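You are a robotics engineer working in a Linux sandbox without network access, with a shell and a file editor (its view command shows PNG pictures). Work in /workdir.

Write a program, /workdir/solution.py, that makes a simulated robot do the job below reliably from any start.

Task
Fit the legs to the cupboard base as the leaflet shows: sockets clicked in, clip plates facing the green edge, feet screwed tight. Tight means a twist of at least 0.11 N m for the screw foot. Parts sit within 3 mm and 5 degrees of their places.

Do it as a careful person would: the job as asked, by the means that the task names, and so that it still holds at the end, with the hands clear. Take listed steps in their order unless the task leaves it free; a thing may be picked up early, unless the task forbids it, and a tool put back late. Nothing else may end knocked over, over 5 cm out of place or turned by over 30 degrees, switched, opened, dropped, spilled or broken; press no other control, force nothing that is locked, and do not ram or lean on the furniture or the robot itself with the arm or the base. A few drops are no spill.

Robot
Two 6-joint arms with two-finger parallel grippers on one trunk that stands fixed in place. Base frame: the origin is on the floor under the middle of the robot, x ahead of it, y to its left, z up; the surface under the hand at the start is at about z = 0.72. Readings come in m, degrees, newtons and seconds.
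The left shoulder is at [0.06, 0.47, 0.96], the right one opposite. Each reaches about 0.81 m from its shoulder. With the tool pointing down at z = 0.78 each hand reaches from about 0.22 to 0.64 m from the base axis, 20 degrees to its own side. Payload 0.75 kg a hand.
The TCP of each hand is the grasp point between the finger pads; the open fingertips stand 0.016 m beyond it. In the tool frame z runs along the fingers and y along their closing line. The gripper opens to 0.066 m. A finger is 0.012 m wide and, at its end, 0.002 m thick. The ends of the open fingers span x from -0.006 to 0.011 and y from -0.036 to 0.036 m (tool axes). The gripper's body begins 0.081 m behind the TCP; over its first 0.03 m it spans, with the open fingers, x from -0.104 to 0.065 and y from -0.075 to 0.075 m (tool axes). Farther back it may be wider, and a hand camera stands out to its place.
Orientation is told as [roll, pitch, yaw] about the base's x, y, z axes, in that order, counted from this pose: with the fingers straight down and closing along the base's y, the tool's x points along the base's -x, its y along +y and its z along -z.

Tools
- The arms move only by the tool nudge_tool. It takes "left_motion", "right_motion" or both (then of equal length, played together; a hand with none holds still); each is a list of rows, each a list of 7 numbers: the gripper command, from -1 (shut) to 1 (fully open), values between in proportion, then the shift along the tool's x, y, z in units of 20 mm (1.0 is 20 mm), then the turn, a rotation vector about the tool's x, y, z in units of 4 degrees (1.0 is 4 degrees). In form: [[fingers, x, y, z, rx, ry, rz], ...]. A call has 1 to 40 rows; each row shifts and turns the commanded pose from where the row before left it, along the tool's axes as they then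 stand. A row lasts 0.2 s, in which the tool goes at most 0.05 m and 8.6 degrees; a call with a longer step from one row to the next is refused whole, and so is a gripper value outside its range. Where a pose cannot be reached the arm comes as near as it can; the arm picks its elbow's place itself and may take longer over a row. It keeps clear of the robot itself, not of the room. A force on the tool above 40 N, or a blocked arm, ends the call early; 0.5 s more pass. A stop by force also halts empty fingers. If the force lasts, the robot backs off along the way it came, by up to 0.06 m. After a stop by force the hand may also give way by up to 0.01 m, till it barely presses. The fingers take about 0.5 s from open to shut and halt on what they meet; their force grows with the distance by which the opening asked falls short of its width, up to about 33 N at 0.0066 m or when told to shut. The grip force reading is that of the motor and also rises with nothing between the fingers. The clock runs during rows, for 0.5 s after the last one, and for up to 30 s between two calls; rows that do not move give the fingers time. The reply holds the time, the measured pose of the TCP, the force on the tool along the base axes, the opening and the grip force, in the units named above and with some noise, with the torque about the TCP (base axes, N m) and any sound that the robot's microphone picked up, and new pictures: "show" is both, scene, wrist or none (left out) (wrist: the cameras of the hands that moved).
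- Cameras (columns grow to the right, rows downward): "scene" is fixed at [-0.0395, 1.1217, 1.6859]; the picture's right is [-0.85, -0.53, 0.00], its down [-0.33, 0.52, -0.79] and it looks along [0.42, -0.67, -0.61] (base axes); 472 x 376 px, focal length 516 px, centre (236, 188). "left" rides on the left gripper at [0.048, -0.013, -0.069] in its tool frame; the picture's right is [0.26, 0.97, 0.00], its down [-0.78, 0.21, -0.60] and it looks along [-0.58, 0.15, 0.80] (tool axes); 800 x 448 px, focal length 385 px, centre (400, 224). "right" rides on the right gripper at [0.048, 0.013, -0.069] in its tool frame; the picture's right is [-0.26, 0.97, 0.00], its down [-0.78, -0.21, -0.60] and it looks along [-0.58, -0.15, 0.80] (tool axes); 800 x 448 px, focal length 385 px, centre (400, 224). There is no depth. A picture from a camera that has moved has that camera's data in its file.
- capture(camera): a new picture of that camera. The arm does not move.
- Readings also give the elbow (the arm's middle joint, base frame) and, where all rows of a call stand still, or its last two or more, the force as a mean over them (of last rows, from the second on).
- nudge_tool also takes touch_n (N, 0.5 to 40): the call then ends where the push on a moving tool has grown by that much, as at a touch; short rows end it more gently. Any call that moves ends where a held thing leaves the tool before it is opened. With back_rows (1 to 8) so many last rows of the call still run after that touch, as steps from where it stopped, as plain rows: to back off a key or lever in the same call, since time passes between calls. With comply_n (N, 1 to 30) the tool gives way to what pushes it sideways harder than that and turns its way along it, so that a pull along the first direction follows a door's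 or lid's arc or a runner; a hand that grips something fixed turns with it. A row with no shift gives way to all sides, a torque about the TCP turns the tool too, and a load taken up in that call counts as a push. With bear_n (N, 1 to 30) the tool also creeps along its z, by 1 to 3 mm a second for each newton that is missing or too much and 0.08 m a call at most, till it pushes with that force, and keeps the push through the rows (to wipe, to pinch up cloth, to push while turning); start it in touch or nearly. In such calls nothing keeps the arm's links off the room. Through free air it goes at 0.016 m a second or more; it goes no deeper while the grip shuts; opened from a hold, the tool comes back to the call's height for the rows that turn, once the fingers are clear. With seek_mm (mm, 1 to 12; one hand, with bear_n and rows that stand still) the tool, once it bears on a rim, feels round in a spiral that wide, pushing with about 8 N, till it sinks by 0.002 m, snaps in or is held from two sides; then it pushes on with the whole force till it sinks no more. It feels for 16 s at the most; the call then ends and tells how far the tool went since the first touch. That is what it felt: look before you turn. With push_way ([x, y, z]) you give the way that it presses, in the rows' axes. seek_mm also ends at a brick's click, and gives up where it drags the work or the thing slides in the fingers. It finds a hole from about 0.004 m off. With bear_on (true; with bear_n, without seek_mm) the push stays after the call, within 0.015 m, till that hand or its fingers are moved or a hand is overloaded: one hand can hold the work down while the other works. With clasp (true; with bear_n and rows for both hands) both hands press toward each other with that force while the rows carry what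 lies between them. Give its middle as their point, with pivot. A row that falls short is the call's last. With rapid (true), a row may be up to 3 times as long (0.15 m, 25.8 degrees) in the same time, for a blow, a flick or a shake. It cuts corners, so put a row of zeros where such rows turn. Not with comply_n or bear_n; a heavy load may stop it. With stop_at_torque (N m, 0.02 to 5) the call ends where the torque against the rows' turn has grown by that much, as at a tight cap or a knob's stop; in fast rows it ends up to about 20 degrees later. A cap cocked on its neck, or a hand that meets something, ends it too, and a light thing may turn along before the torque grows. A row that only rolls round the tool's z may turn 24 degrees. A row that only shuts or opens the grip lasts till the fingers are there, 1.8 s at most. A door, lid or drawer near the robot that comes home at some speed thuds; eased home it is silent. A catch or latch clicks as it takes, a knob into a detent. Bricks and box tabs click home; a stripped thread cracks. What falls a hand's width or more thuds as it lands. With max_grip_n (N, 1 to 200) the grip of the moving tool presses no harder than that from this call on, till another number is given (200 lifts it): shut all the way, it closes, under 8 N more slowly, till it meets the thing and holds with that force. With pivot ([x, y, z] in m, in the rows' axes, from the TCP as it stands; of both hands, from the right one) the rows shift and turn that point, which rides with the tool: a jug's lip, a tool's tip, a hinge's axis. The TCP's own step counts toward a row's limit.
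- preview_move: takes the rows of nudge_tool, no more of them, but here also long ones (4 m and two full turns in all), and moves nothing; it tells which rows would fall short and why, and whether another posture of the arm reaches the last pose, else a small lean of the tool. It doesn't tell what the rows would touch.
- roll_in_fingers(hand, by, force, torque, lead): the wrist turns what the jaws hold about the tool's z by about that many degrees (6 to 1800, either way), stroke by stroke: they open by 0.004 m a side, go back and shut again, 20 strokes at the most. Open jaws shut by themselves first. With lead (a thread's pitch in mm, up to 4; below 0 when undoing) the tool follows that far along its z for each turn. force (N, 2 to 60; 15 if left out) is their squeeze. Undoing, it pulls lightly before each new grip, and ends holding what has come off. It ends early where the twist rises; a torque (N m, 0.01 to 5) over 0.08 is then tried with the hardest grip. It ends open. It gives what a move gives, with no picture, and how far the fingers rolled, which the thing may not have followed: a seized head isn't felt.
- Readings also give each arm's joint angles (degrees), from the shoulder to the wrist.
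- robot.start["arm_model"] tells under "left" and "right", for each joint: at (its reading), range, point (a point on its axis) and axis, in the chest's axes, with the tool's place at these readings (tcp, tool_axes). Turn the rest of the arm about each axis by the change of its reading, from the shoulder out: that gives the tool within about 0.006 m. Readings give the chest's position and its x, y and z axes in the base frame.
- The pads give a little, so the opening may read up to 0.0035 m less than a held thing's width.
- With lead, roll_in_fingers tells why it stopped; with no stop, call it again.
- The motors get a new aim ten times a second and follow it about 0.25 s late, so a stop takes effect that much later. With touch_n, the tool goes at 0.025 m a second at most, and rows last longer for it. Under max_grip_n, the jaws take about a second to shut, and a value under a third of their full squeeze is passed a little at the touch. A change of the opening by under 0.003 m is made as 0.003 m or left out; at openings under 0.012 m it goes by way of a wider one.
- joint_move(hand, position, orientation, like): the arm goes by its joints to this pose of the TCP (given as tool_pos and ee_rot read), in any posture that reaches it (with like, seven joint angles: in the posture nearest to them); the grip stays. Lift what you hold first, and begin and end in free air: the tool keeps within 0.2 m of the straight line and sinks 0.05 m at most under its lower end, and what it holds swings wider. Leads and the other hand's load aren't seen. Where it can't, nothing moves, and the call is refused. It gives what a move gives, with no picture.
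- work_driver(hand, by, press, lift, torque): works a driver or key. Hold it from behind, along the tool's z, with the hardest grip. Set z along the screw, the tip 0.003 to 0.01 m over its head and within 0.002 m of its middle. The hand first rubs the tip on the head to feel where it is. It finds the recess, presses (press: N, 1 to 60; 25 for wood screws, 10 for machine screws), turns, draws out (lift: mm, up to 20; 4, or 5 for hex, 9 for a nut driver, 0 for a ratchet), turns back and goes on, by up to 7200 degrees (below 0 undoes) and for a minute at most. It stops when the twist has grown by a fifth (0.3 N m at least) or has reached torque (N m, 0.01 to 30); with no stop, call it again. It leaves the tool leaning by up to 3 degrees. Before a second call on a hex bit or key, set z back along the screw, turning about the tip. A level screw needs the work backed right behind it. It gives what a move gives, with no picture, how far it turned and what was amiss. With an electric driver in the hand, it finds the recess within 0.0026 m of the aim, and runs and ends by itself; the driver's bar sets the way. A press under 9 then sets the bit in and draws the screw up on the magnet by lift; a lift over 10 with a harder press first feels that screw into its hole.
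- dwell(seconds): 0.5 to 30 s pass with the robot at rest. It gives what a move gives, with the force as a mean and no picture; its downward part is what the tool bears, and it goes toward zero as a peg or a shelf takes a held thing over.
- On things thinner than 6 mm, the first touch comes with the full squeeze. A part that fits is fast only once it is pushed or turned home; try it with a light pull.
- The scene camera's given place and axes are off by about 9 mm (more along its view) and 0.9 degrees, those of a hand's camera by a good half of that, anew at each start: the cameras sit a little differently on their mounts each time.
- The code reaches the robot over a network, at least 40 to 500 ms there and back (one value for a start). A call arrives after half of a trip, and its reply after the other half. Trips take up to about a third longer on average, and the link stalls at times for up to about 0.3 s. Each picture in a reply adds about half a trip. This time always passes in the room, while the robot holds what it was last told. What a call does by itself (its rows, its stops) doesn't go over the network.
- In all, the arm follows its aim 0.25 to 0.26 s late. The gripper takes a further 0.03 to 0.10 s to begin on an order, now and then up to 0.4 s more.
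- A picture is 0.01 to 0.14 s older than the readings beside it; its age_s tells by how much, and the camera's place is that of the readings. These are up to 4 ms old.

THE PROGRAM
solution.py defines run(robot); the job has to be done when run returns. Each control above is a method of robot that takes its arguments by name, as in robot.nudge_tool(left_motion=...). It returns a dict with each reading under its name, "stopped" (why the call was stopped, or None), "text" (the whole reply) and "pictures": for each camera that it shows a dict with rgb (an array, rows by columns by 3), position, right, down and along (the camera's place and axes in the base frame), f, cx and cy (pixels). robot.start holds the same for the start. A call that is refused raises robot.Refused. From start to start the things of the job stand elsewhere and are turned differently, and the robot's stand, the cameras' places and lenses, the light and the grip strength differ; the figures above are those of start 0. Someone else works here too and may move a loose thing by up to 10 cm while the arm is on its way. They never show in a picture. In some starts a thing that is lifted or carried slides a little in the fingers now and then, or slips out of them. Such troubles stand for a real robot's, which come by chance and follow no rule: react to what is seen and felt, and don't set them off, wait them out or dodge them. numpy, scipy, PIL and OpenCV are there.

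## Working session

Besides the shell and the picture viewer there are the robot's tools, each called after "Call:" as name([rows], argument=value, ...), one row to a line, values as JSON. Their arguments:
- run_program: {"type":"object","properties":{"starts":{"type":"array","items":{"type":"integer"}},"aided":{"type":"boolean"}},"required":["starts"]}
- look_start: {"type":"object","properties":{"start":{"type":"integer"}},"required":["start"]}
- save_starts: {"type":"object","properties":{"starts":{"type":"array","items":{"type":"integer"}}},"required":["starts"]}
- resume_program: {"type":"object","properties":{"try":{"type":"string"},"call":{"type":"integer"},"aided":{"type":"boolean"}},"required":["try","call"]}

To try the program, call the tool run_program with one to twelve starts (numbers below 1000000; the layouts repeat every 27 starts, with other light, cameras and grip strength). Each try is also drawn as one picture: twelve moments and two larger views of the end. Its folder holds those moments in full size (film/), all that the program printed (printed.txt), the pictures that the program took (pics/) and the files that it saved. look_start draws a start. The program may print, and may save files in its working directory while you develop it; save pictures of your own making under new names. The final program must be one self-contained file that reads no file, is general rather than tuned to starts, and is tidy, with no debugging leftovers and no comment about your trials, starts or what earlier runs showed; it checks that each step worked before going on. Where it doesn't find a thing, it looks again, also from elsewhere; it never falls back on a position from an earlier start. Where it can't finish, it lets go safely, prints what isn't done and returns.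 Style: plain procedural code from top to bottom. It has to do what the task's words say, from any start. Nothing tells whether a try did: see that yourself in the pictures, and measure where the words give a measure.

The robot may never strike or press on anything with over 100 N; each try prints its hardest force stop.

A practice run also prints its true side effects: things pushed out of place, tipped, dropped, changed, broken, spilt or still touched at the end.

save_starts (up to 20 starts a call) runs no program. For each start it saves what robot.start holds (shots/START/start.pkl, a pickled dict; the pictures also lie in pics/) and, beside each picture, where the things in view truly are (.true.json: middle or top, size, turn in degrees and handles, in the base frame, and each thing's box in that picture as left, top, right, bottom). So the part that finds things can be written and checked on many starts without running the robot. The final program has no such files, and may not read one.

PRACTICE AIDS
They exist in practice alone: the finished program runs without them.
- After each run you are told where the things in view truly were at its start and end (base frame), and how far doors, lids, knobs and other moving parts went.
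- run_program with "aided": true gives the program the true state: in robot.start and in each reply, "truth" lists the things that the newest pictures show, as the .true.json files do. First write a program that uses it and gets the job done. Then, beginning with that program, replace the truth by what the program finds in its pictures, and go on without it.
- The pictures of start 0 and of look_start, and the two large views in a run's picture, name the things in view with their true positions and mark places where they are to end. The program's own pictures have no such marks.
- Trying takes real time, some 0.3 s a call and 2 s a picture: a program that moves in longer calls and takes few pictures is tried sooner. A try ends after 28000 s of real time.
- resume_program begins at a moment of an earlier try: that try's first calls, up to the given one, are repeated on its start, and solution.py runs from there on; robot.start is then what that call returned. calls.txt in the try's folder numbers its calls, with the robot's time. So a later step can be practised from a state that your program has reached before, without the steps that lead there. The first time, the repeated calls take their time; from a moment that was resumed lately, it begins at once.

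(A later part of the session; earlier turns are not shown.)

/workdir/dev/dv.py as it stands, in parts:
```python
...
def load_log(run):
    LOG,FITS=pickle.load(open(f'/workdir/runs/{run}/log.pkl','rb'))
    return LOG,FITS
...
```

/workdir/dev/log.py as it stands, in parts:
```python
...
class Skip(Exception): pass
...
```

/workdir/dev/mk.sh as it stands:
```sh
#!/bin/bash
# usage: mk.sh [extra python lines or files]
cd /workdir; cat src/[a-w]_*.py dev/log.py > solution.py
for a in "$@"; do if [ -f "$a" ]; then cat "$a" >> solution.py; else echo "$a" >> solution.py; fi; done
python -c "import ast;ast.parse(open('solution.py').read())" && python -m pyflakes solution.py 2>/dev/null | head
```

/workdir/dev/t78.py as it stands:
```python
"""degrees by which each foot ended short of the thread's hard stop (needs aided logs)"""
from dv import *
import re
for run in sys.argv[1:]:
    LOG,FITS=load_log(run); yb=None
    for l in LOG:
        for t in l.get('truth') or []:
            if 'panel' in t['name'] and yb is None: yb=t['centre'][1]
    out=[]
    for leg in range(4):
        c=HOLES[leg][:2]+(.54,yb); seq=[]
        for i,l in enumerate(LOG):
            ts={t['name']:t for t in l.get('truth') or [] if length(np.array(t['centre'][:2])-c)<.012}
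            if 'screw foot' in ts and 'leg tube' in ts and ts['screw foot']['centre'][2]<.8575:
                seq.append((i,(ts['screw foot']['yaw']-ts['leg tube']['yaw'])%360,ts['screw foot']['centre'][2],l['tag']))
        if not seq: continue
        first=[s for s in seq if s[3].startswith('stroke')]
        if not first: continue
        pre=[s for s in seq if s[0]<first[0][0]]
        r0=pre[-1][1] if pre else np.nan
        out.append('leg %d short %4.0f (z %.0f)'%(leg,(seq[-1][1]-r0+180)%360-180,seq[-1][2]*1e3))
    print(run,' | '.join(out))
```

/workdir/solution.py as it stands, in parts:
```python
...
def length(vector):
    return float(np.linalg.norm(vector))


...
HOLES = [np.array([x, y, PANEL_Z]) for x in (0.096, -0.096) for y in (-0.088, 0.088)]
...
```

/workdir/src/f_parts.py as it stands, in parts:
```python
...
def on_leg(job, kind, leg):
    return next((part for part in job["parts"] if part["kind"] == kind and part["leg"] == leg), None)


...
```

```bash
cd /workdir; r=$(ls runs | tail -1); echo $r; grep -E "STROKE|see .*(foot|clip) leg [0-9]|Error" runs/$r/say.txt | cut -c1-150; grep -E "^#" runs/$r/say.txt | grep "stroke" | grep -E " n[0-9]{2} " | grep -E "w4[0-9]" | sed -E 's/.* F //' | cut -c1-40 | tr '\n' ';'
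```

```text
026_start52
  see sight_resting<let_go<put_on_leg foot leg 2 ok worth 1.00 114/114 moved [ 0.2  1.  -1.  -0.5  0.1 -0.2] lean 0.6 TRUE [-97 -87 854] tilt 0 yaw -6
STROKES 2 right tilt 0 span 180
  STROKE 8 180 clip z801 y-90 t0 foot z853 y116 t0 tube z803 y-69 t0 rel 185.0
  STROKE 8 180 clip z801 y-90 t0 foot z851 y-64 t0 tube z803 y-79 t0 rel 15.0
  STROKE 8 180 clip z801 y-90 t0 foot z850 y116 t0 tube z803 y-88 t0 rel 204.0
  STROKE 8 181 clip z801 y-91 t0 foot z849 y-65 t0 tube z803 y-96 t0 rel 31.0
  STROKE 8 180 clip z801 y-91 t0 foot z847 y115 t0 tube z803 y-105 t0 rel 220.0
  STROKE 28.0 181 clip z801 y-91 t0 foot z846 y-66 t0 tube z803 y-112 t0 rel 46.0
  STROKE 28.0 179 clip z801 y-92 t0 foot z845 y114 t0 tube z803 y118 t0 rel 356.0
  STROKE 28.0 179 clip z801 y-95 t0 foot z845 y-65 t0 tube z803 y-61 t0 rel 356.0
  see sight_resting<look_again<find_again foot leg 2 ok worth 0.89 93/104 moved [ 0.6 -0.4 -0.5  0.3  0.4 -0.9] lean 0.5 TRUE [-97 -88 845] tilt 0 yaw
  see sight_resting<let_go<put_on_leg foot leg 3 ok worth 0.91 99/109 moved [ 0.2  0.4 -0.5 -0.2  0.2  2.2] lean 0.1 TRUE [-96  89 855] tilt 0 yaw -68
STROKES 3 left tilt 0 span 180
  STROKE 8 180 clip z801 y-94 t0 foot z853 y111 t0 tube z804 y117 t0 rel 354.0
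  STROKE 8 180 clip z801 y-95 t0 foot z852 y-69 t0 tube z804 y108 t0 rel 183.0
  STROKE 8 180 clip z801 y-95 t0 foot z850 y111 t0 tube z803 y96 t0 rel 15.0
  STROKE 8 180 clip z801 y-96 t0 foot z849 y-69 t0 tube z803 y82 t0 rel 209.0
  STROKE 8 180 clip z801 y-96 t0 foot z847 y110 t0 tube z803 y72 t0 rel 38.0
  STROKE 28.0 180 clip z801 y-96 t0 foot z846 y-70 t0 tube z803 y66 t0 rel 224.0
  STROKE 28.0 180 clip z801 y-98 t0 foot z845 y110 t0 tube z803 y-54 t0 rel 164.0
  STROKE 28.0 180 clip z801 y-100 t0 foot z845 y-70 t0 tube z803 y126 t0 rel 164.0
  see sight_resting<look_again<find_again foot leg 3 ok worth 0.81 83/102 moved [-0.1 -0.4 -0.9  0.3 -0.   0.5] lean 0.3 TRUE [-98  89 845] tilt 0 yaw
  see sight_resting<look_again<find_again clip leg 2 ok worth 0.82 207/252 moved [ 0.2  1.2 -0.9 -0.3 -0.1 -5.4] lean 1.1 TRUE [-103  -87  801] tilt 0
  see sight_resting<take_hold<put_right clip leg 2 FAILED worth 0.17 10/51 moved [  4.2   5.   -0.1  -0.   -0.6 -63. ] lean 0.8 TRUE [-103  -87  801] 
  see sight_resting<look_again<find_again clip leg 2 ok worth 0.85 222/262 moved [ 0.1  0.1  0.1  0.2 -0.3 -0.1] lean 0.9 TRUE [-103  -87  801] tilt 0
  see sight_resting<take_hold<put_right clip leg 2 ok worth 0.84 167/199 moved [-0.1  0.1  0.6  0.2 -0.3 -0.3] lean 0.7 TRUE [-103  -87  801] tilt 0 y
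  see sight_resting<let_go<put_right clip leg 2 ok worth 0.90 211/234 moved [-0.6  0.2  0.2 -0.1 -0.5  0.9] lean 0.6 TRUE [-103  -87  801] tilt 0 yaw 
  see sight_resting<look_again<find_again clip leg 3 ok worth 0.86 216/252 moved [-0.2  0.6 -1.5  0.4 -0.8 -9.8] lean 0.8 TRUE [-103   90  801] tilt 0
  see sight_resting<take_hold<put_right clip leg 3 ok worth 0.89 241/271 moved [-0.4  0.1  0.5 -0.3  0.2 -0.2] lean 0.6 TRUE [-103   90  801] tilt 0 y
  see sight_resting<let_go<put_right clip leg 3 ok worth 0.84 217/258 moved [ 0.1  0.1  1.   0.1  0.1 -0.9] lean 0.3 TRUE [-105   89  801] tilt 0 yaw 
[8 9 2] w48.4  ;[8 8 7] w48.4  ;[7 8 4] w48.4  ;[ 9 10  4] w48.4  ;[10  9  5] w48.4  ;[10 10 23] w48.4  ;[ 8 10 27] w48.4  ;[ 7  7 23] w48.4  ;[10 -9  2] w48.4  ;[ 8 -6  4] w48.4  ;[ 9 -9  6] w48.4  ;[ 5 -6  2] w48.4  ;[ 8 -7  5] w48.4  ;[ 8 -9 25] w48.4  ;[10 -8 26] w48.4  ;[ 11 -11  24] w48.4  ;
```

```bash
cd /workdir; cd dev; python t78.py 026_start52 2>&1 | tail -2; grep -E "see .*foot leg [23] ok" ../runs/026_start52/say.txt | sed -E 's/.*TRUE/TRUE/' ; grep -E "^#" ../runs/026_start52/say.txt | wc -l; python - <<'E'
from dv import *
LOG,F=load_log('026_start52')
for leg in (2,3):
    c=HOLES[leg][:2]+(.54,.01); seq=[]
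    for l in LOG:
        ts={t['name']:t for t in l.get('truth') or [] if length(np.array(t['centre'][:2])-c)<.012}
        if 'screw foot' in ts and 'leg tube' in ts and ts['screw foot']['centre'][2]<.8575: seq.append(((ts['screw foot']['yaw']-ts['leg tube']['yaw'])%360,l['tag']))
    k=[i for i,s in enumerate(seq) if s[1].startswith('stroke')][0]
    print(leg,'short',(seq[-1][0]-seq[k-1][0]+180)%360-180)
E
cd ..; dev/mk.sh; tail -3 solution.py
```

```text
026_start52 leg 0 short    0 (z 845) | leg 1 short    0 (z 845) | leg 2 short   -1 (z 845) | leg 3 short    0 (z 845)
TRUE [-97 -87 854] tilt 0 yaw -63.0 err [ 0.6 -0.8 -1. ]
TRUE [-97 -88 845] tilt 0 yaw -65.0 err [ 1.3 -0.4 -0.5]
TRUE [-96  89 855] tilt 0 yaw -68.0 err [ 1.  -0.  -1.5]
TRUE [-98  89 845] tilt 0 yaw -70.0 err [ 2.4 -0.9 -0.9]
200
2 short -1.0
3 short 0.0
    try: DEV.get('main',_run)(robot)
    except Exception: say(traceback.format_exc()); print(traceback.format_exc()[-600:])
    finally: pickle.dump((LOG,FITS),open('log.pkl','wb'))
```

```bash
cd /workdir; cat src/[a-w]_*.py > solution.py; python -c "import solution; print('ok', solution.run)"; rm -rf __pycache__; grep -n "truth\|open(\|say(" solution.py; md5sum solution.py; cp solution.py /tmp/final_v1.py
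```

```text
ok <function run at 0x7f35a02e2340>
4ced6fe2b8d5a4017f7922d17d6b7966  solution.py
```

Call:
run_program(starts=[108,109,112,113,116,121,123,126,130,131,132,134])

```text
start 108: the program ran to its end; ended at 1770 s after 763 calls; force stops 0; side effects: none; picture: runs/027_start108/film.png
truly, at the start (base frame, m): leg tube middle [0.335, 0.397, 0.762], turned 73.0 degrees; leg tube middle [0.485, 0.4, 0.78], turned -90.0 degrees; leg tube middle [0.447, 0.341, 0.78], turned 127.0 degrees; leg tube middle [0.417, 0.4, 0.78], turned -90.0 degrees; plinth clip middle [0.429, -0.075, 0.751], turned 152.0 degrees; plinth clip middle [0.4, -0.152, 0.751], turned 111.0 degrees; leg socket middle [0.65, 0.315, 0.761], turned -90.0 degrees; leg socket middle [0.65, 0.4, 0.761], turned -90.0 degrees; leg socket middle [0.565, 0.315, 0.761], turned -90.0 degrees; leg socket middle [0.565, 0.4, 0.761], turned -90.0 degrees; screw foot middle [0.65, -0.095, 0.763], turned -90.0 degrees; screw foot middle [0.65, -0.18, 0.763], turned -90.0 degrees; screw foot middle [0.565, -0.095, 0.763], turned -90.0 degrees; screw foot middle [0.565, -0.18, 0.763], turned -90.0 degrees; cupboard base panel middle [0.54, 0.11, 0.747], turned -90.0 degrees; leg kit board middle [0.54, 0.11, 0.742], turned -90.0 degrees
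truly, at the end (base frame, m): leg tube middle [0.635, 0.199, 0.803], turned 128.0 degrees; leg tube middle [0.635, 0.023, 0.803], turned 153.0 degrees; leg tube middle [0.443, 0.023, 0.803], turned -163.0 degrees; plinth clip middle [0.436, 0.2, 0.801], turned -90.0 degrees; plinth clip middle [0.437, 0.023, 0.801], turned -89.0 degrees; leg socket middle [0.443, 0.199, 0.767], turned -111.0 degrees; leg socket middle [0.635, 0.023, 0.767], turned -59.0 degrees; leg socket middle [0.635, 0.199, 0.767], turned -114.0 degrees; leg socket middle [0.443, 0.023, 0.767], turned -141.0 degrees; screw foot middle [0.443, 0.199, 0.845], turned -88.0 degrees; screw foot middle [0.443, 0.023, 0.845], turned -105.0 degrees; screw foot middle [0.635, 0.023, 0.845], turned -175.0 degrees; screw foot middle [0.635, 0.199, 0.845], turned -115.0 degrees
All four legs are fitted.

start 109: the program ran to its end; ended at 1840 s after 730 calls; force stops 2, the hardest at 40 N; side effects: none; picture: runs/027_start109/film.png
truly, at the start (base frame, m): leg tube middle [0.441, 0.174, 0.78], turned 88.0 degrees; leg tube middle [0.472, 0.342, 0.78], turned -153.0 degrees; leg tube middle [0.29, 0.158, 0.736], turned -92.0 degrees; leg tube middle [0.417, 0.3, 0.78], turned -90.0 degrees; plinth clip middle [0.457, -0.173, 0.751], turned -105.0 degrees; plinth clip middle [0.47, -0.263, 0.751], turned 17.0 degrees; leg socket middle [0.65, 0.215, 0.761], turned -90.0 degrees; leg socket middle [0.65, 0.3, 0.761], turned -90.0 degrees; leg socket middle [0.565, 0.215, 0.761], turned -90.0 degrees; leg socket middle [0.565, 0.3, 0.761], turned -90.0 degrees; screw foot middle [0.65, -0.195, 0.763], turned -90.0 degrees; screw foot middle [0.65, -0.28, 0.763], turned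 -90.0 degrees; screw foot middle [0.565, -0.195, 0.763], turned -90.0 degrees; screw foot middle [0.565, -0.28, 0.763], turned -90.0 degrees; cupboard base panel middle [0.54, 0.01, 0.747], turned -90.0 degrees; leg kit board middle [0.54, 0.01, 0.742], turned -90.0 degrees
truly, at the end (base frame, m): leg tube middle [0.636, -0.078, 0.803], turned 63.0 degrees; leg tube middle [0.636, 0.098, 0.803], turned -91.0 degrees; leg tube middle [0.444, 0.098, 0.803], turned 172.0 degrees; leg tube middle [0.443, -0.078, 0.803], turned -95.0 degrees; plinth clip middle [0.438, 0.098, 0.801], turned -91.0 degrees; plinth clip middle [0.438, -0.078, 0.801], turned -90.0 degrees; leg socket middle [0.636, 0.098, 0.767], turned -91.0 degrees; leg socket middle [0.443, -0.078, 0.767], turned -139.0 degrees; leg socket middle [0.635, -0.078, 0.767], turned -139.0 degrees; leg socket middle [0.444, 0.098, 0.767], turned -128.0 degrees; screw foot middle [0.636, -0.078, 0.845], turned -90.0 degrees; screw foot middle [0.444, 0.098, 0.845], turned -61.0 degrees; screw foot middle [0.443, -0.078, 0.845], turned -89.0 degrees; screw foot middle [0.636, 0.098, 0.845], turned -24.0 degrees
All four legs are fitted.

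start 112: the program ran to its end; ended at 1922 s after 859 calls; force stops 0; side effects: none; picture: runs/027_start112/film.png
truly, at the start (base frame, m): leg tube middle [0.297, 0.031, 0.736], turned -92.0 degrees; leg tube middle [0.496, 0.224, 0.78], turned 78.0 degrees; leg tube middle [0.474, 0.124, 0.78], turned 46.0 degrees; leg tube middle [0.477, 0.297, 0.762], turned 163.0 degrees; plinth clip middle [0.311, -0.2, 0.733], turned 109.0 degrees; plinth clip middle [0.381, -0.378, 0.751], turned -166.0 degrees; leg socket middle [0.65, 0.115, 0.761], turned -90.0 degrees; leg socket middle [0.65, 0.2, 0.761], turned -90.0 degrees; leg socket middle [0.565, 0.115, 0.761], turned -90.0 degrees; leg socket middle [0.565, 0.2, 0.761], turned -90.0 degrees; screw foot middle [0.65, -0.295, 0.763], turned -90.0 degrees; screw foot middle [0.65, -0.38, 0.763], turned -90.0 degrees; screw foot middle [0.565, -0.295, 0.763], turned -90.0 degrees; screw foot middle [0.565, -0.38, 0.763], turned -90.0 degrees; cupboard base panel middle [0.54, -0.09, 0.747], turned -90.0 degrees; leg kit board middle [0.54, -0.09, 0.742], turned -90.0 degrees
truly, at the end (base frame, m): leg tube middle [0.444, -0.002, 0.804], turned 118.0 degrees; leg tube middle [0.636, -0.002, 0.803], turned -51.0 degrees; leg tube middle [0.636, -0.178, 0.803], turned -5.0 degrees; leg tube middle [0.444, -0.178, 0.803], turned 16.0 degrees; plinth clip middle [0.438, -0.002, 0.801], turned -89.0 degrees; plinth clip middle [0.439, -0.179, 0.801], turned -89.0 degrees; leg socket middle [0.444, -0.002, 0.767], turned -85.0 degrees; leg socket middle [0.636, -0.178, 0.767], turned -138.0 degrees; leg socket middle [0.444, -0.178, 0.767], turned -78.0 degrees; leg socket middle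 [0.636, -0.002, 0.767], turned -18.0 degrees; screw foot middle [0.636, -0.178, 0.845], turned -77.0 degrees; screw foot middle [0.444, -0.002, 0.845], turned -66.0 degrees; screw foot middle [0.636, -0.002, 0.845], turned 2.0 degrees; screw foot middle [0.444, -0.178, 0.845], turned -57.0 degrees
All four legs are fitted.

start 113: the program ran to its end; ended at 1943 s after 901 calls; force stops 1, the hardest at 40 N; side effects: none; picture: runs/027_start113/film.png
truly, at the start (base frame, m): leg tube middle [0.349, -0.113, 0.762], turned -165.0 degrees; leg tube middle [0.473, 0.251, 0.78], turned 50.0 degrees; leg tube middle [0.468, 0.111, 0.78], turned 162.0 degrees; leg tube middle [0.417, 0.2, 0.78], turned -90.0 degrees; plinth clip middle [0.321, 0.011, 0.733], turned -24.0 degrees; plinth clip middle [0.383, -0.353, 0.751], turned 81.0 degrees; leg socket middle [0.65, 0.115, 0.761], turned -90.0 degrees; leg socket middle [0.65, 0.2, 0.761], turned -90.0 degrees; leg socket middle [0.565, 0.115, 0.761], turned -90.0 degrees; leg socket middle [0.565, 0.2, 0.761], turned -90.0 degrees; screw foot middle [0.65, -0.295, 0.763], turned -90.0 degrees; screw foot middle [0.65, -0.38, 0.763], turned -90.0 degrees; screw foot middle [0.565, -0.295, 0.763], turned -90.0 degrees; screw foot middle [0.565, -0.38, 0.763], turned -90.0 degrees; cupboard base panel middle [0.54, -0.09, 0.747], turned -90.0 degrees; leg kit board middle [0.54, -0.09, 0.742], turned -90.0 degrees
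truly, at the end (base frame, m): leg tube middle [0.636, -0.179, 0.803], turned 163.0 degrees; leg tube middle [0.636, -0.002, 0.803], turned -16.0 degrees; leg tube middle [0.444, -0.002, 0.803], turned 139.0 degrees; plinth clip middle [0.436, -0.178, 0.801], turned -91.0 degrees; plinth clip middle [0.439, -0.001, 0.801], turned -91.0 degrees; leg socket middle [0.444, -0.178, 0.767], turned -134.0 degrees; leg socket middle [0.636, -0.178, 0.767], turned -149.0 degrees; leg socket middle [0.636, -0.002, 0.767], turned -13.0 degrees; leg socket middle [0.444, -0.002, 0.767], turned -122.0 degrees; screw foot middle [0.636, -0.179, 0.845], turned -123.0 degrees; screw foot middle [0.444, -0.002, 0.845], turned -163.0 degrees; screw foot middle [0.636, -0.002, 0.845], turned -178.0 degrees
All four legs are fitted.

start 116: the program ran to its end; ended at 1752 s after 742 calls; force stops 0; side effects: none; picture: runs/027_start116/film.png
truly, at the start (base frame, m): leg tube middle [0.335, 0.092, 0.762], turned -30.0 degrees; leg tube middle [0.485, 0.3, 0.78], turned -90.0 degrees; leg tube middle [0.343, -0.028, 0.762], turned -50.0 degrees; leg tube middle [0.473, 0.354, 0.78], turned 124.0 degrees; plinth clip middle [0.321, -0.099, 0.733], turned 154.0 degrees; plinth clip middle [0.314, -0.179, 0.733], turned 87.0 degrees; leg socket middle [0.65, 0.215, 0.761], turned -90.0 degrees; leg socket middle [0.65, 0.3, 0.761], turned -90.0 degrees; leg socket middle [0.565, 0.215, 0.761], turned -90.0 degrees; leg socket middle [0.565, 0.3, 0.761], turned -90.0 degrees; screw foot middle [0.65, -0.195, 0.763], turned -90.0 degrees; screw foot middle [0.65, -0.28, 0.763], turned -90.0 degrees; screw foot middle [0.565, -0.195, 0.763], turned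 -90.0 degrees; screw foot middle [0.565, -0.28, 0.763], turned -90.0 degrees; cupboard base panel middle [0.54, 0.01, 0.747], turned -90.0 degrees; leg kit board middle [0.54, 0.01, 0.742], turned -90.0 degrees
truly, at the end (base frame, m): leg tube middle [0.636, -0.078, 0.803], turned -150.0 degrees; leg tube middle [0.443, -0.078, 0.803], turned -87.0 degrees; leg tube middle [0.636, 0.098, 0.803], turned 8.0 degrees; leg tube middle [0.444, 0.099, 0.803], turned 109.0 degrees; plinth clip middle [0.438, -0.078, 0.801], turned -90.0 degrees; plinth clip middle [0.438, 0.099, 0.801], turned -91.0 degrees; leg socket middle [0.636, 0.098, 0.767], turned -82.0 degrees; leg socket middle [0.443, -0.077, 0.767], turned -138.0 degrees; leg socket middle [0.635, -0.078, 0.767], turned -136.0 degrees; leg socket middle [0.444, 0.099, 0.767], turned -122.0 degrees; screw foot middle [0.636, -0.078, 0.845], turned -124.0 degrees; screw foot middle [0.444, 0.099, 0.845], turned -59.0 degrees; screw foot middle [0.443, -0.078, 0.845], turned -63.0 degrees; screw foot middle [0.636, 0.098, 0.845], turned 1.0 degrees
All four legs are fitted.

start 121: the program ran to its end; ended at 1885 s after 847 calls; force stops 0; side effects: none; picture: runs/027_start121/film.png
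truly, at the start (base frame, m): leg tube middle [0.35, 0.153, 0.762], turned -84.0 degrees; leg tube middle [0.478, 0.228, 0.78], turned 37.0 degrees; leg tube middle [0.332, 0.04, 0.762], turned -109.0 degrees; leg tube middle [0.417, 0.2, 0.78], turned -90.0 degrees; plinth clip middle [0.337, -0.365, 0.733], turned 41.0 degrees; plinth clip middle [0.488, -0.31, 0.751], turned -135.0 degrees; leg socket middle [0.65, 0.115, 0.761], turned -90.0 degrees; leg socket middle [0.65, 0.2, 0.761], turned -90.0 degrees; leg socket middle [0.565, 0.115, 0.761], turned -90.0 degrees; leg socket middle [0.565, 0.2, 0.761], turned -90.0 degrees; screw foot middle [0.65, -0.295, 0.763], turned -90.0 degrees; screw foot middle [0.65, -0.38, 0.763], turned -90.0 degrees; screw foot middle [0.565, -0.295, 0.763], turned -90.0 degrees; screw foot middle [0.565, -0.38, 0.763], turned -90.0 degrees; cupboard base panel middle [0.54, -0.09, 0.747], turned -90.0 degrees; leg kit board middle [0.54, -0.09, 0.742], turned -90.0 degrees
truly, at the end (base frame, m): leg tube middle [0.642, -0.002, 0.803], turned -149.0 degrees; leg tube middle [0.45, -0.007, 0.803], turned 15.0 degrees; leg tube middle [0.645, -0.179, 0.803], turned 116.0 degrees; leg tube middle [0.453, -0.182, 0.803], turned 119.0 degrees; plinth clip middle [0.444, -0.008, 0.801], turned -90.0 degrees; plinth clip middle [0.447, -0.182, 0.801], turned -90.0 degrees; leg socket middle [0.45, -0.006, 0.767], turned -149.0 degrees; leg socket middle [0.645, -0.178, 0.767], turned -142.0 degrees; leg socket middle [0.453, -0.182, 0.767], turned -130.0 degrees; leg socket middle [0.642, -0.002, 0.767], turned -30.0 degrees; screw foot middle [0.45, -0.007, 0.845], turned -63.0 degrees; screw foot middle [0.645, -0.179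, 0.845], turned -170.0 degrees; screw foot middle [0.453, -0.182, 0.845], turned -75.0 degrees; screw foot middle [0.642, -0.002, 0.845], turned -117.0 degrees
All four legs are fitted.

start 123: the program ran to its end; ended at 1962 s after 821 calls; force stops 1, the hardest at 40 N; side effects: none; picture: runs/027_start123/film.png
truly, at the start (base frame, m): leg tube middle [0.322, -0.077, 0.762], turned -7.0 degrees; leg tube middle [0.485, 0.3, 0.78], turned -90.0 degrees; leg tube middle [0.356, 0.236, 0.762], turned -164.0 degrees; leg tube middle [0.355, 0.301, 0.762], turned 113.0 degrees; plinth clip middle [0.458, -0.164, 0.751], turned -90.0 degrees; plinth clip middle [0.487, -0.27, 0.751], turned -74.0 degrees; leg socket middle [0.65, 0.215, 0.761], turned -90.0 degrees; leg socket middle [0.65, 0.3, 0.761], turned -90.0 degrees; leg socket middle [0.565, 0.215, 0.761], turned -90.0 degrees; leg socket middle [0.565, 0.3, 0.761], turned -90.0 degrees; screw foot middle [0.65, -0.195, 0.763], turned -90.0 degrees; screw foot middle [0.65, -0.28, 0.763], turned -90.0 degrees; screw foot middle [0.565, -0.195, 0.763], turned -90.0 degrees; screw foot middle [0.565, -0.28, 0.763], turned -90.0 degrees; cupboard base panel middle [0.54, 0.01, 0.747], turned -90.0 degrees; leg kit board middle [0.54, 0.01, 0.742], turned -90.0 degrees
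truly, at the end (base frame, m): leg tube middle [0.636, -0.077, 0.803], turned 70.0 degrees; leg tube middle [0.635, 0.099, 0.803], turned -102.0 degrees; leg tube middle [0.444, -0.078, 0.803], turned 95.0 degrees; leg tube middle [0.444, 0.099, 0.803], turned -1.0 degrees; plinth clip middle [0.437, 0.098, 0.801], turned -89.0 degrees; plinth clip middle [0.437, -0.078, 0.801], turned -90.0 degrees; leg socket middle [0.635, 0.099, 0.767], turned -116.0 degrees; leg socket middle [0.443, -0.077, 0.767], turned -129.0 degrees; leg socket middle [0.635, -0.077, 0.767], turned -135.0 degrees; leg socket middle [0.443, 0.099, 0.767], turned -132.0 degrees; screw foot middle [0.636, -0.077, 0.845], turned -65.0 degrees; screw foot middle [0.444, 0.099, 0.845], turned -135.0 degrees; screw foot middle [0.444, -0.078, 0.845], turned -83.0 degrees; screw foot middle [0.635, 0.099, 0.845], turned 13.0 degrees
All four legs are fitted.

start 126: the program ran to its end; ended at 1973 s after 798 calls; force stops 1, the hardest at 40 N; side effects: none; picture: runs/027_start126/film.png
truly, at the start (base frame, m): leg tube middle [0.333, 0.289, 0.762], turned -97.0 degrees; leg tube middle [0.487, 0.44, 0.78], turned 146.0 degrees; leg tube middle [0.358, 0.398, 0.762], turned -29.0 degrees; leg tube middle [0.417, 0.4, 0.78], turned -90.0 degrees; plinth clip middle [0.47, -0.131, 0.751], turned 57.0 degrees; plinth clip middle [0.358, -0.09, 0.743], turned -91.0 degrees; leg socket middle [0.65, 0.315, 0.761], turned -90.0 degrees; leg socket middle [0.65, 0.4, 0.761], turned -90.0 degrees; leg socket middle [0.565, 0.315, 0.761], turned -90.0 degrees; leg socket middle [0.565, 0.4, 0.761], turned -90.0 degrees; screw foot middle [0.65, -0.095, 0.763], turned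 -90.0 degrees; screw foot middle [0.65, -0.18, 0.763], turned -90.0 degrees; screw foot middle [0.565, -0.095, 0.763], turned -90.0 degrees; screw foot middle [0.565, -0.18, 0.763], turned -90.0 degrees
truly, at the end (base frame, m): leg tube middle [0.443, 0.023, 0.803], turned -106.0 degrees; leg tube middle [0.636, 0.022, 0.803], turned 18.0 degrees; leg tube middle [0.444, 0.199, 0.803], turned -97.0 degrees; leg tube middle [0.636, 0.198, 0.803], turned 116.0 degrees; plinth clip middle [0.438, 0.024, 0.801], turned -91.0 degrees; plinth clip middle [0.438, 0.199, 0.801], turned -89.0 degrees; leg socket middle [0.636, 0.199, 0.767], turned -103.0 degrees; leg socket middle [0.444, 0.023, 0.767], turned -131.0 degrees; leg socket middle [0.636, 0.023, 0.767], turned 150.0 degrees; leg socket middle [0.444, 0.199, 0.767], turned -119.0 degrees; screw foot middle [0.444, 0.199, 0.845], turned 50.0 degrees; screw foot middle [0.443, 0.023, 0.845], turned -49.0 degrees; screw foot middle [0.636, 0.198, 0.845], turned -109.0 degrees; screw foot middle [0.636, 0.022, 0.845], turned -56.0 degrees
All four legs are fitted.

start 130: the program ran to its end; ended at 1930 s after 744 calls; force stops 0; side effects: none; picture: runs/027_start130/film.png
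truly, at the start (base frame, m): leg tube middle [0.325, 0.231, 0.762], turned -161.0 degrees; leg tube middle [0.471, 0.306, 0.78], turned 163.0 degrees; leg tube middle [0.356, -0.041, 0.762], turned -13.0 degrees; leg tube middle [0.417, 0.25, 0.78], turned -90.0 degrees; plinth clip middle [0.474, -0.288, 0.751], turned -47.0 degrees; plinth clip middle [0.366, -0.247, 0.743], turned -20.0 degrees; leg socket middle [0.65, 0.165, 0.761], turned -90.0 degrees; leg socket middle [0.65, 0.25, 0.761], turned -90.0 degrees; leg socket middle [0.565, 0.165, 0.761], turned -90.0 degrees; leg socket middle [0.565, 0.25, 0.761], turned -90.0 degrees; screw foot middle [0.65, -0.245, 0.763], turned -90.0 degrees; screw foot middle [0.65, -0.33, 0.763], turned -90.0 degrees; screw foot middle [0.565, -0.245, 0.763], turned -90.0 degrees; screw foot middle [0.565, -0.33, 0.763], turned -90.0 degrees; cupboard base panel middle [0.54, -0.04, 0.747], turned -90.0 degrees; leg kit board middle [0.54, -0.04, 0.742], turned -90.0 degrees
truly, at the end (base frame, m): leg tube middle [0.444, 0.049, 0.803], turned -172.0 degrees; leg tube middle [0.444, -0.128, 0.803], turned 20.0 degrees; leg tube middle [0.636, -0.127, 0.803], turned 126.0 degrees; leg tube middle [0.636, 0.049, 0.803], turned 139.0 degrees; plinth clip middle [0.438, -0.128, 0.801], turned -90.0 degrees; plinth clip middle [0.438, 0.048, 0.801], turned -88.0 degrees; leg socket middle [0.444, -0.128, 0.767], turned 170.0 degrees; leg socket middle [0.444, 0.048, 0.767], turned -116.0 degrees; leg socket middle [0.636, 0.049, 0.767], turned -165.0 degrees; leg socket middle [0.636, -0.127, 0.767], turned -169.0 degrees; screw foot middle [0.636, -0.127, 0.845], turned 124.0 degrees; screw foot middle [0.444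, 0.049, 0.845], turned -52.0 degrees; screw foot middle [0.444, -0.128, 0.845], turned -65.0 degrees; screw foot middle [0.636, 0.049, 0.845], turned -59.0 degrees
All four legs are fitted.

start 131: the program ran to its end; ended at 1140 s after 562 calls; force stops 58, the hardest at 56 N; side effects: none; picture: runs/027_start131/film.png
truly, at the start (base frame, m): leg tube middle [0.302, -0.042, 0.736], turned 90.0 degrees; leg tube middle [0.5, 0.285, 0.78], turned -40.0 degrees; leg tube middle [0.357, 0.159, 0.762], turned 95.0 degrees; leg tube middle [0.417, 0.25, 0.78], turned -90.0 degrees; plinth clip middle [0.431, -0.222, 0.751], turned -73.0 degrees; plinth clip middle [0.485, -0.297, 0.751], turned -10.0 degrees; leg socket middle [0.65, 0.165, 0.761], turned -90.0 degrees; leg socket middle [0.65, 0.25, 0.761], turned -90.0 degrees; leg socket middle [0.565, 0.165, 0.761], turned -90.0 degrees; leg socket middle [0.565, 0.25, 0.761], turned -90.0 degrees; screw foot middle [0.65, -0.245, 0.763], turned -90.0 degrees; screw foot middle [0.65, -0.33, 0.763], turned -90.0 degrees; screw foot middle [0.565, -0.245, 0.763], turned -90.0 degrees; screw foot middle [0.565, -0.33, 0.763], turned -90.0 degrees; cupboard base panel middle [0.54, -0.04, 0.747], turned -90.0 degrees; leg kit board middle [0.54, -0.04, 0.742], turned -90.0 degrees
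truly, at the end (base frame, m): leg tube middle [0.5, 0.286, 0.78], turned -40.0 degrees; leg tube middle [0.357, 0.159, 0.762], turned 95.0 degrees; leg tube middle [0.417, 0.251, 0.78], turned -90.0 degrees; plinth clip middle [0.431, -0.221, 0.751], turned -73.0 degrees; plinth clip middle [0.484, -0.296, 0.751], turned -10.0 degrees; leg socket middle [0.444, -0.127, 0.767], turned -161.0 degrees; leg socket middle [0.636, -0.127, 0.768], turned -135.0 degrees; leg socket middle [0.636, 0.049, 0.767], turned -163.0 degrees; leg socket middle [0.565, 0.251, 0.761], turned -90.0 degrees; screw foot middle [0.649, -0.244, 0.763], turned -90.0 degrees; screw foot middle [0.649, -0.329, 0.763], turned -90.0 degrees; screw foot middle [0.564, -0.244, 0.763], turned -90.0 degrees; screw foot middle [0.564, -0.329, 0.763], turned -90.0 degrees
Not done: socket on the front right leg, socket on the front left leg, tube on the back right leg, tube on the back left leg, tube on the front right leg, tube on the front left leg, clip on the front right leg, clip on the front left leg, foot on the back right leg, foot on the back left leg, foot on the front right leg, foot on the front left leg

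start 132: the program ran to its end; ended at 1758 s after 754 calls; force stops 1, the hardest at 40 N; side effects: none; picture: runs/027_start132/film.png
truly, at the start (base frame, m): leg tube middle [0.447, 0.16, 0.78], turned 101.0 degrees; leg tube middle [0.485, 0.25, 0.78], turned -90.0 degrees; leg tube middle [0.389, 0.181, 0.78], turned -50.0 degrees; leg tube middle [0.479, 0.309, 0.78], turned 162.0 degrees; plinth clip middle [0.364, -0.264, 0.744], turned -174.0 degrees; plinth clip middle [0.341, -0.177, 0.733], turned -130.0 degrees; leg socket middle [0.65, 0.165, 0.761], turned -90.0 degrees; leg socket middle [0.65, 0.25, 0.761], turned -90.0 degrees; leg socket middle [0.565, 0.165, 0.761], turned -90.0 degrees; leg socket middle [0.565, 0.25, 0.761], turned -90.0 degrees; screw foot middle [0.65, -0.245, 0.763], turned -90.0 degrees; screw foot middle [0.65, -0.33, 0.763], turned -90.0 degrees; screw foot middle [0.565, -0.245, 0.763], turned -90.0 degrees; screw foot middle [0.565, -0.33, 0.763], turned -90.0 degrees; cupboard base panel middle [0.54, -0.04, 0.747], turned -90.0 degrees; leg kit board middle [0.54, -0.04, 0.742], turned -90.0 degrees
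truly, at the end (base frame, m): leg tube middle [0.636, 0.048, 0.803], turned -21.0 degrees; leg tube middle [0.443, -0.127, 0.803], turned 134.0 degrees; leg tube middle [0.635, -0.128, 0.803], turned -108.0 degrees; leg tube middle [0.444, 0.048, 0.803], turned 117.0 degrees; plinth clip middle [0.438, 0.049, 0.801], turned -92.0 degrees; plinth clip middle [0.436, -0.128, 0.801], turned -89.0 degrees; leg socket middle [0.443, -0.127, 0.767], turned -107.0 degrees; leg socket middle [0.636, 0.048, 0.767], turned -50.0 degrees; leg socket middle [0.444, 0.049, 0.767], turned -117.0 degrees; leg socket middle [0.635, -0.128, 0.767], turned 174.0 degrees; screw foot middle [0.444, 0.048, 0.845], turned -66.0 degrees; screw foot middle [0.635, -0.128, 0.845], turned -128.0 degrees; screw foot middle [0.443, -0.127, 0.845], turned -67.0 degrees; screw foot middle [0.636, 0.048, 0.845], turned -62.0 degrees
All four legs are fitted.

start 134: the program ran to its end; ended at 1975 s after 824 calls; force stops 0; side effects: none; picture: runs/027_start134/film.png
truly, at the start (base frame, m): leg tube middle [0.326, 0.27, 0.762], turned -56.0 degrees; leg tube middle [0.485, 0.3, 0.78], turned -90.0 degrees; leg tube middle [0.406, 0.189, 0.78], turned 50.0 degrees; leg tube middle [0.417, 0.3, 0.78], turned -90.0 degrees; plinth clip middle [0.362, -0.086, 0.743], turned -167.0 degrees; plinth clip middle [0.349, -0.221, 0.742], turned 37.0 degrees; leg socket middle [0.65, 0.215, 0.761], turned -90.0 degrees; leg socket middle [0.65, 0.3, 0.761], turned -90.0 degrees; leg socket middle [0.565, 0.215, 0.761], turned -90.0 degrees; leg socket middle [0.565, 0.3, 0.761], turned -90.0 degrees; screw foot middle [0.65, -0.195, 0.763], turned -90.0 degrees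; screw foot middle [0.65, -0.28, 0.763], turned -90.0 degrees; screw foot middle [0.565, -0.195, 0.763], turned -90.0 degrees; screw foot middle [0.565, -0.28, 0.763], turned -90.0 degrees; cupboard base panel middle [0.54, 0.01, 0.747], turned -90.0 degrees; leg kit board middle [0.54, 0.01, 0.742], turned -90.0 degrees
truly, at the end (base frame, m): leg tube middle [0.636, 0.097, 0.803], turned 53.0 degrees; leg tube middle [0.635, -0.079, 0.803], turned 34.0 degrees; plinth clip middle [0.437, -0.078, 0.801], turned -91.0 degrees; plinth clip middle [0.438, 0.098, 0.801], turned -90.0 degrees; leg socket middle [0.636, 0.097, 0.767], turned -85.0 degrees; leg socket middle [0.443, -0.078, 0.767], turned -112.0 degrees; leg socket middle [0.444, 0.098, 0.767], turned -118.0 degrees; leg socket middle [0.635, -0.079, 0.767], turned -138.0 degrees; screw foot middle [0.635, -0.079, 0.845], turned -112.0 degrees; screw foot middle [0.444, 0.098, 0.845], turned -118.0 degrees; screw foot middle [0.636, 0.097, 0.845], turned 70.0 degrees
All four legs are fitted.
```

```bash
cd /workdir; ls runs/027_start131; ls runs/027_start131/pics | wc -l; ls runs/027_start131/pics | tail -4; sed -n '85,175p' runs/027_start131/calls.txt | cut -c1-140
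```

```text
calls.txt
film
film.png
pics
printed.txt
solution.py
198
594_right.json
594_right.png
614_right.json
614_right.png
85 270.5 s nudge_tool
86 271.8 s nudge_tool
87 274.5 s nudge_tool
88 275.8 s nudge_tool
89 278.7 s nudge_tool
90 280.7 s joint_move
91 283.4 s nudge_tool
92 285.4 s nudge_tool
93 287.5 s nudge_tool
94 289.3 s nudge_tool
95 290.8 s nudge_tool
96 292.2 s nudge_tool
97 293.5 s nudge_tool
98 298.9 s nudge_tool
99 301.1 s nudge_tool
100 303.0 s nudge_tool
101 304.7 s nudge_tool
102 306.0 s nudge_tool
103 307.3 s nudge_tool
104 308.6 s nudge_tool
105 309.7 s nudge_tool
106 310.8 s nudge_tool
107 311.9 s nudge_tool
108 313.0 s nudge_tool
109 314.2 s nudge_tool
110 315.4 s nudge_tool
111 316.5 s nudge_tool
112 317.5 s nudge_tool
113 318.6 s nudge_tool
114 321.3 s nudge_tool
115 322.6 s nudge_tool
116 325.5 s nudge_tool
117 327.3 s joint_move
118 333.4 s nudge_tool
119 338.8 s nudge_tool
120 340.7 s nudge_tool
121 343.4 s nudge_tool
122 345.2 s nudge_tool
123 346.5 s nudge_tool
124 347.6 s nudge_tool
125 348.6 s nudge_tool
126 349.7 s nudge_tool
127 350.9 s nudge_tool
128 352.0 s nudge_tool
129 353.1 s nudge_tool
130 354.2 s nudge_tool
131 355.3 s nudge_tool
132 356.4 s nudge_tool
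133 357.7 s nudge_tool
134 359.5 s nudge_tool
135 360.8 s nudge_tool
136 362.1 s nudge_tool
137 364.2 s nudge_tool
138 367.1 s nudge_tool
139 368.5 s joint_move
140 370.1 s joint_move
141 372.2 s nudge_tool
142 374.3 s nudge_tool
143 376.4 s nudge_tool
144 378.2 s nudge_tool
145 379.4 s nudge_tool
146 380.5 s nudge_tool
147 381.6 s nudge_tool
148 382.6 s nudge_tool
149 383.7 s nudge_tool
150 384.8 s nudge_tool
151 385.9 s nudge_tool
152 387.0 s nudge_tool
153 388.1 s nudge_tool
154 389.7 s nudge_tool
155 390.8 s nudge_tool
156 391.9 s nudge_tool
157 392.9 s nudge_tool
158 395.7 s nudge_tool
159 396.9 s nudge_tool
160 400.0 s nudge_tool
161 401.4 s joint_move
162 403.1 s joint_move
163 405.1 s nudge_tool
164 407.1 s nudge_tool
165 409.5 s nudge_tool
166 411.4 s nudge_tool
167 412.9 s nudge_tool
168 414.0 s nudge_tool
169 415.1 s nudge_tool
170 416.2 s nudge_tool
171 417.2 s nudge_tool
172 418.3 s nudge_tool
173 419.4 s nudge_tool
174 420.5 s nudge_tool
175 421.6 s nudge_tool
```

View /workdir/runs/027_start131/film.png

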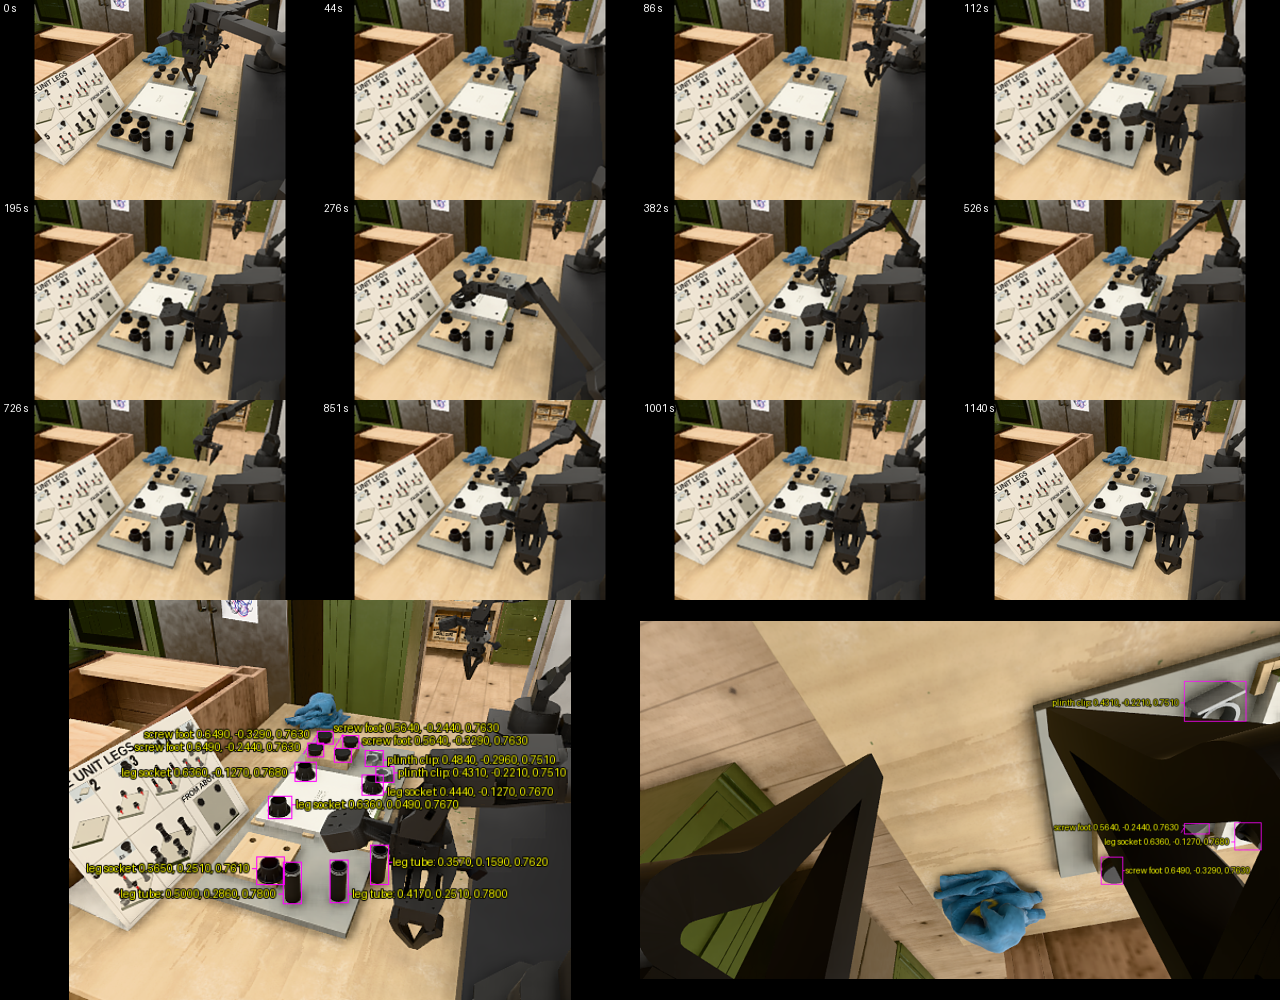

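```bash
cd /workdir; cat > dev/x7.py <<'E'
_fit_one=fit_one
def fit_one(job,kind,leg):
    part=on_leg(job,'socket',2)
    return False if kind!='socket' and job.get('short') else _fit_one(job,kind,leg)
_put_right=put_right
def put_right(job,part):
    if part['kind']=='socket' and part['tries']>3: job['short']=True; raise Skip()
    _put_right(job,part)
E
dev/mk.sh dev/x7.py
```

```text
(no output)
```

Call:
run_program(starts=[131,121], aided=true)

```text
start 131: the program ran to its end; ended at 1960 s after 749 calls; force stops 0; side effects: none; picture: runs/028_start131/film.png
truly, at the start (base frame, m): leg tube middle [0.302, -0.042, 0.736], turned 90.0 degrees; leg tube middle [0.5, 0.285, 0.78], turned -40.0 degrees; leg tube middle [0.357, 0.159, 0.762], turned 95.0 degrees; leg tube middle [0.417, 0.25, 0.78], turned -90.0 degrees; plinth clip middle [0.431, -0.222, 0.751], turned -73.0 degrees; plinth clip middle [0.485, -0.297, 0.751], turned -10.0 degrees; leg socket middle [0.65, 0.165, 0.761], turned -90.0 degrees; leg socket middle [0.65, 0.25, 0.761], turned -90.0 degrees; leg socket middle [0.565, 0.165, 0.761], turned -90.0 degrees; leg socket middle [0.565, 0.25, 0.761], turned -90.0 degrees; screw foot middle [0.65, -0.245, 0.763], turned -90.0 degrees; screw foot middle [0.65, -0.33, 0.763], turned -90.0 degrees; screw foot middle [0.565, -0.245, 0.763], turned -90.0 degrees; screw foot middle [0.565, -0.33, 0.763], turned -90.0 degrees; cupboard base panel middle [0.54, -0.04, 0.747], turned -90.0 degrees; leg kit board middle [0.54, -0.04, 0.742], turned -90.0 degrees
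truly, at the end (base frame, m): leg tube middle [0.443, 0.049, 0.803], turned -99.0 degrees; leg tube middle [0.636, 0.049, 0.803], turned 130.0 degrees; leg tube middle [0.636, -0.127, 0.803], turned 29.0 degrees; leg tube middle [0.443, -0.128, 0.803], turned 127.0 degrees; plinth clip middle [0.438, 0.049, 0.801], turned -89.0 degrees; plinth clip middle [0.438, -0.127, 0.801], turned -91.0 degrees; leg socket middle [0.444, -0.127, 0.767], turned -153.0 degrees; leg socket middle [0.636, -0.127, 0.767], turned -140.0 degrees; leg socket middle [0.636, 0.049, 0.767], turned -168.0 degrees; leg socket middle [0.444, 0.049, 0.767], turned -116.0 degrees; screw foot middle [0.636, -0.127, 0.845], turned -110.0 degrees; screw foot middle [0.443, 0.049, 0.845], turned -57.0 degrees; screw foot middle [0.636, 0.049, 0.845], turned -129.0 degrees; screw foot middle [0.443, -0.128, 0.845], turned -66.0 degrees
All four legs are fitted.

start 121: the program ran to its end; ended at 1869 s after 854 calls; force stops 0; side effects: none; picture: runs/028_start121/film.png
truly, at the start (base frame, m): leg tube middle [0.35, 0.153, 0.762], turned -84.0 degrees; leg tube middle [0.478, 0.228, 0.78], turned 37.0 degrees; leg tube middle [0.332, 0.04, 0.762], turned -109.0 degrees; leg tube middle [0.417, 0.2, 0.78], turned -90.0 degrees; plinth clip middle [0.337, -0.365, 0.733], turned 41.0 degrees; plinth clip middle [0.488, -0.31, 0.751], turned -135.0 degrees; leg socket middle [0.65, 0.115, 0.761], turned -90.0 degrees; leg socket middle [0.65, 0.2, 0.761], turned -90.0 degrees; leg socket middle [0.565, 0.115, 0.761], turned -90.0 degrees; leg socket middle [0.565, 0.2, 0.761], turned -90.0 degrees; screw foot middle [0.65, -0.295, 0.763], turned -90.0 degrees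; screw foot middle [0.65, -0.38, 0.763], turned -90.0 degrees; screw foot middle [0.565, -0.295, 0.763], turned -90.0 degrees; screw foot middle [0.565, -0.38, 0.763], turned -90.0 degrees; cupboard base panel middle [0.54, -0.09, 0.747], turned -90.0 degrees; leg kit board middle [0.54, -0.09, 0.742], turned -90.0 degrees
truly, at the end (base frame, m): leg tube middle [0.635, -0.002, 0.804], turned -78.0 degrees; leg tube middle [0.443, -0.003, 0.803], turned 18.0 degrees; leg tube middle [0.636, -0.178, 0.803], turned 148.0 degrees; leg tube middle [0.444, -0.178, 0.803], turned 132.0 degrees; plinth clip middle [0.438, -0.004, 0.801], turned -89.0 degrees; plinth clip middle [0.438, -0.178, 0.801], turned -92.0 degrees; leg socket middle [0.443, -0.002, 0.767], turned -142.0 degrees; leg socket middle [0.636, -0.178, 0.767], turned -141.0 degrees; leg socket middle [0.444, -0.178, 0.767], turned -132.0 degrees; leg socket middle [0.635, -0.002, 0.767], turned -40.0 degrees; screw foot middle [0.635, -0.002, 0.845], turned -131.0 degrees; screw foot middle [0.636, -0.178, 0.845], turned -142.0 degrees; screw foot middle [0.443, -0.003, 0.845], turned -64.0 degrees; screw foot middle [0.444, -0.178, 0.845], turned -60.0 degrees
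All four legs are fitted.
```

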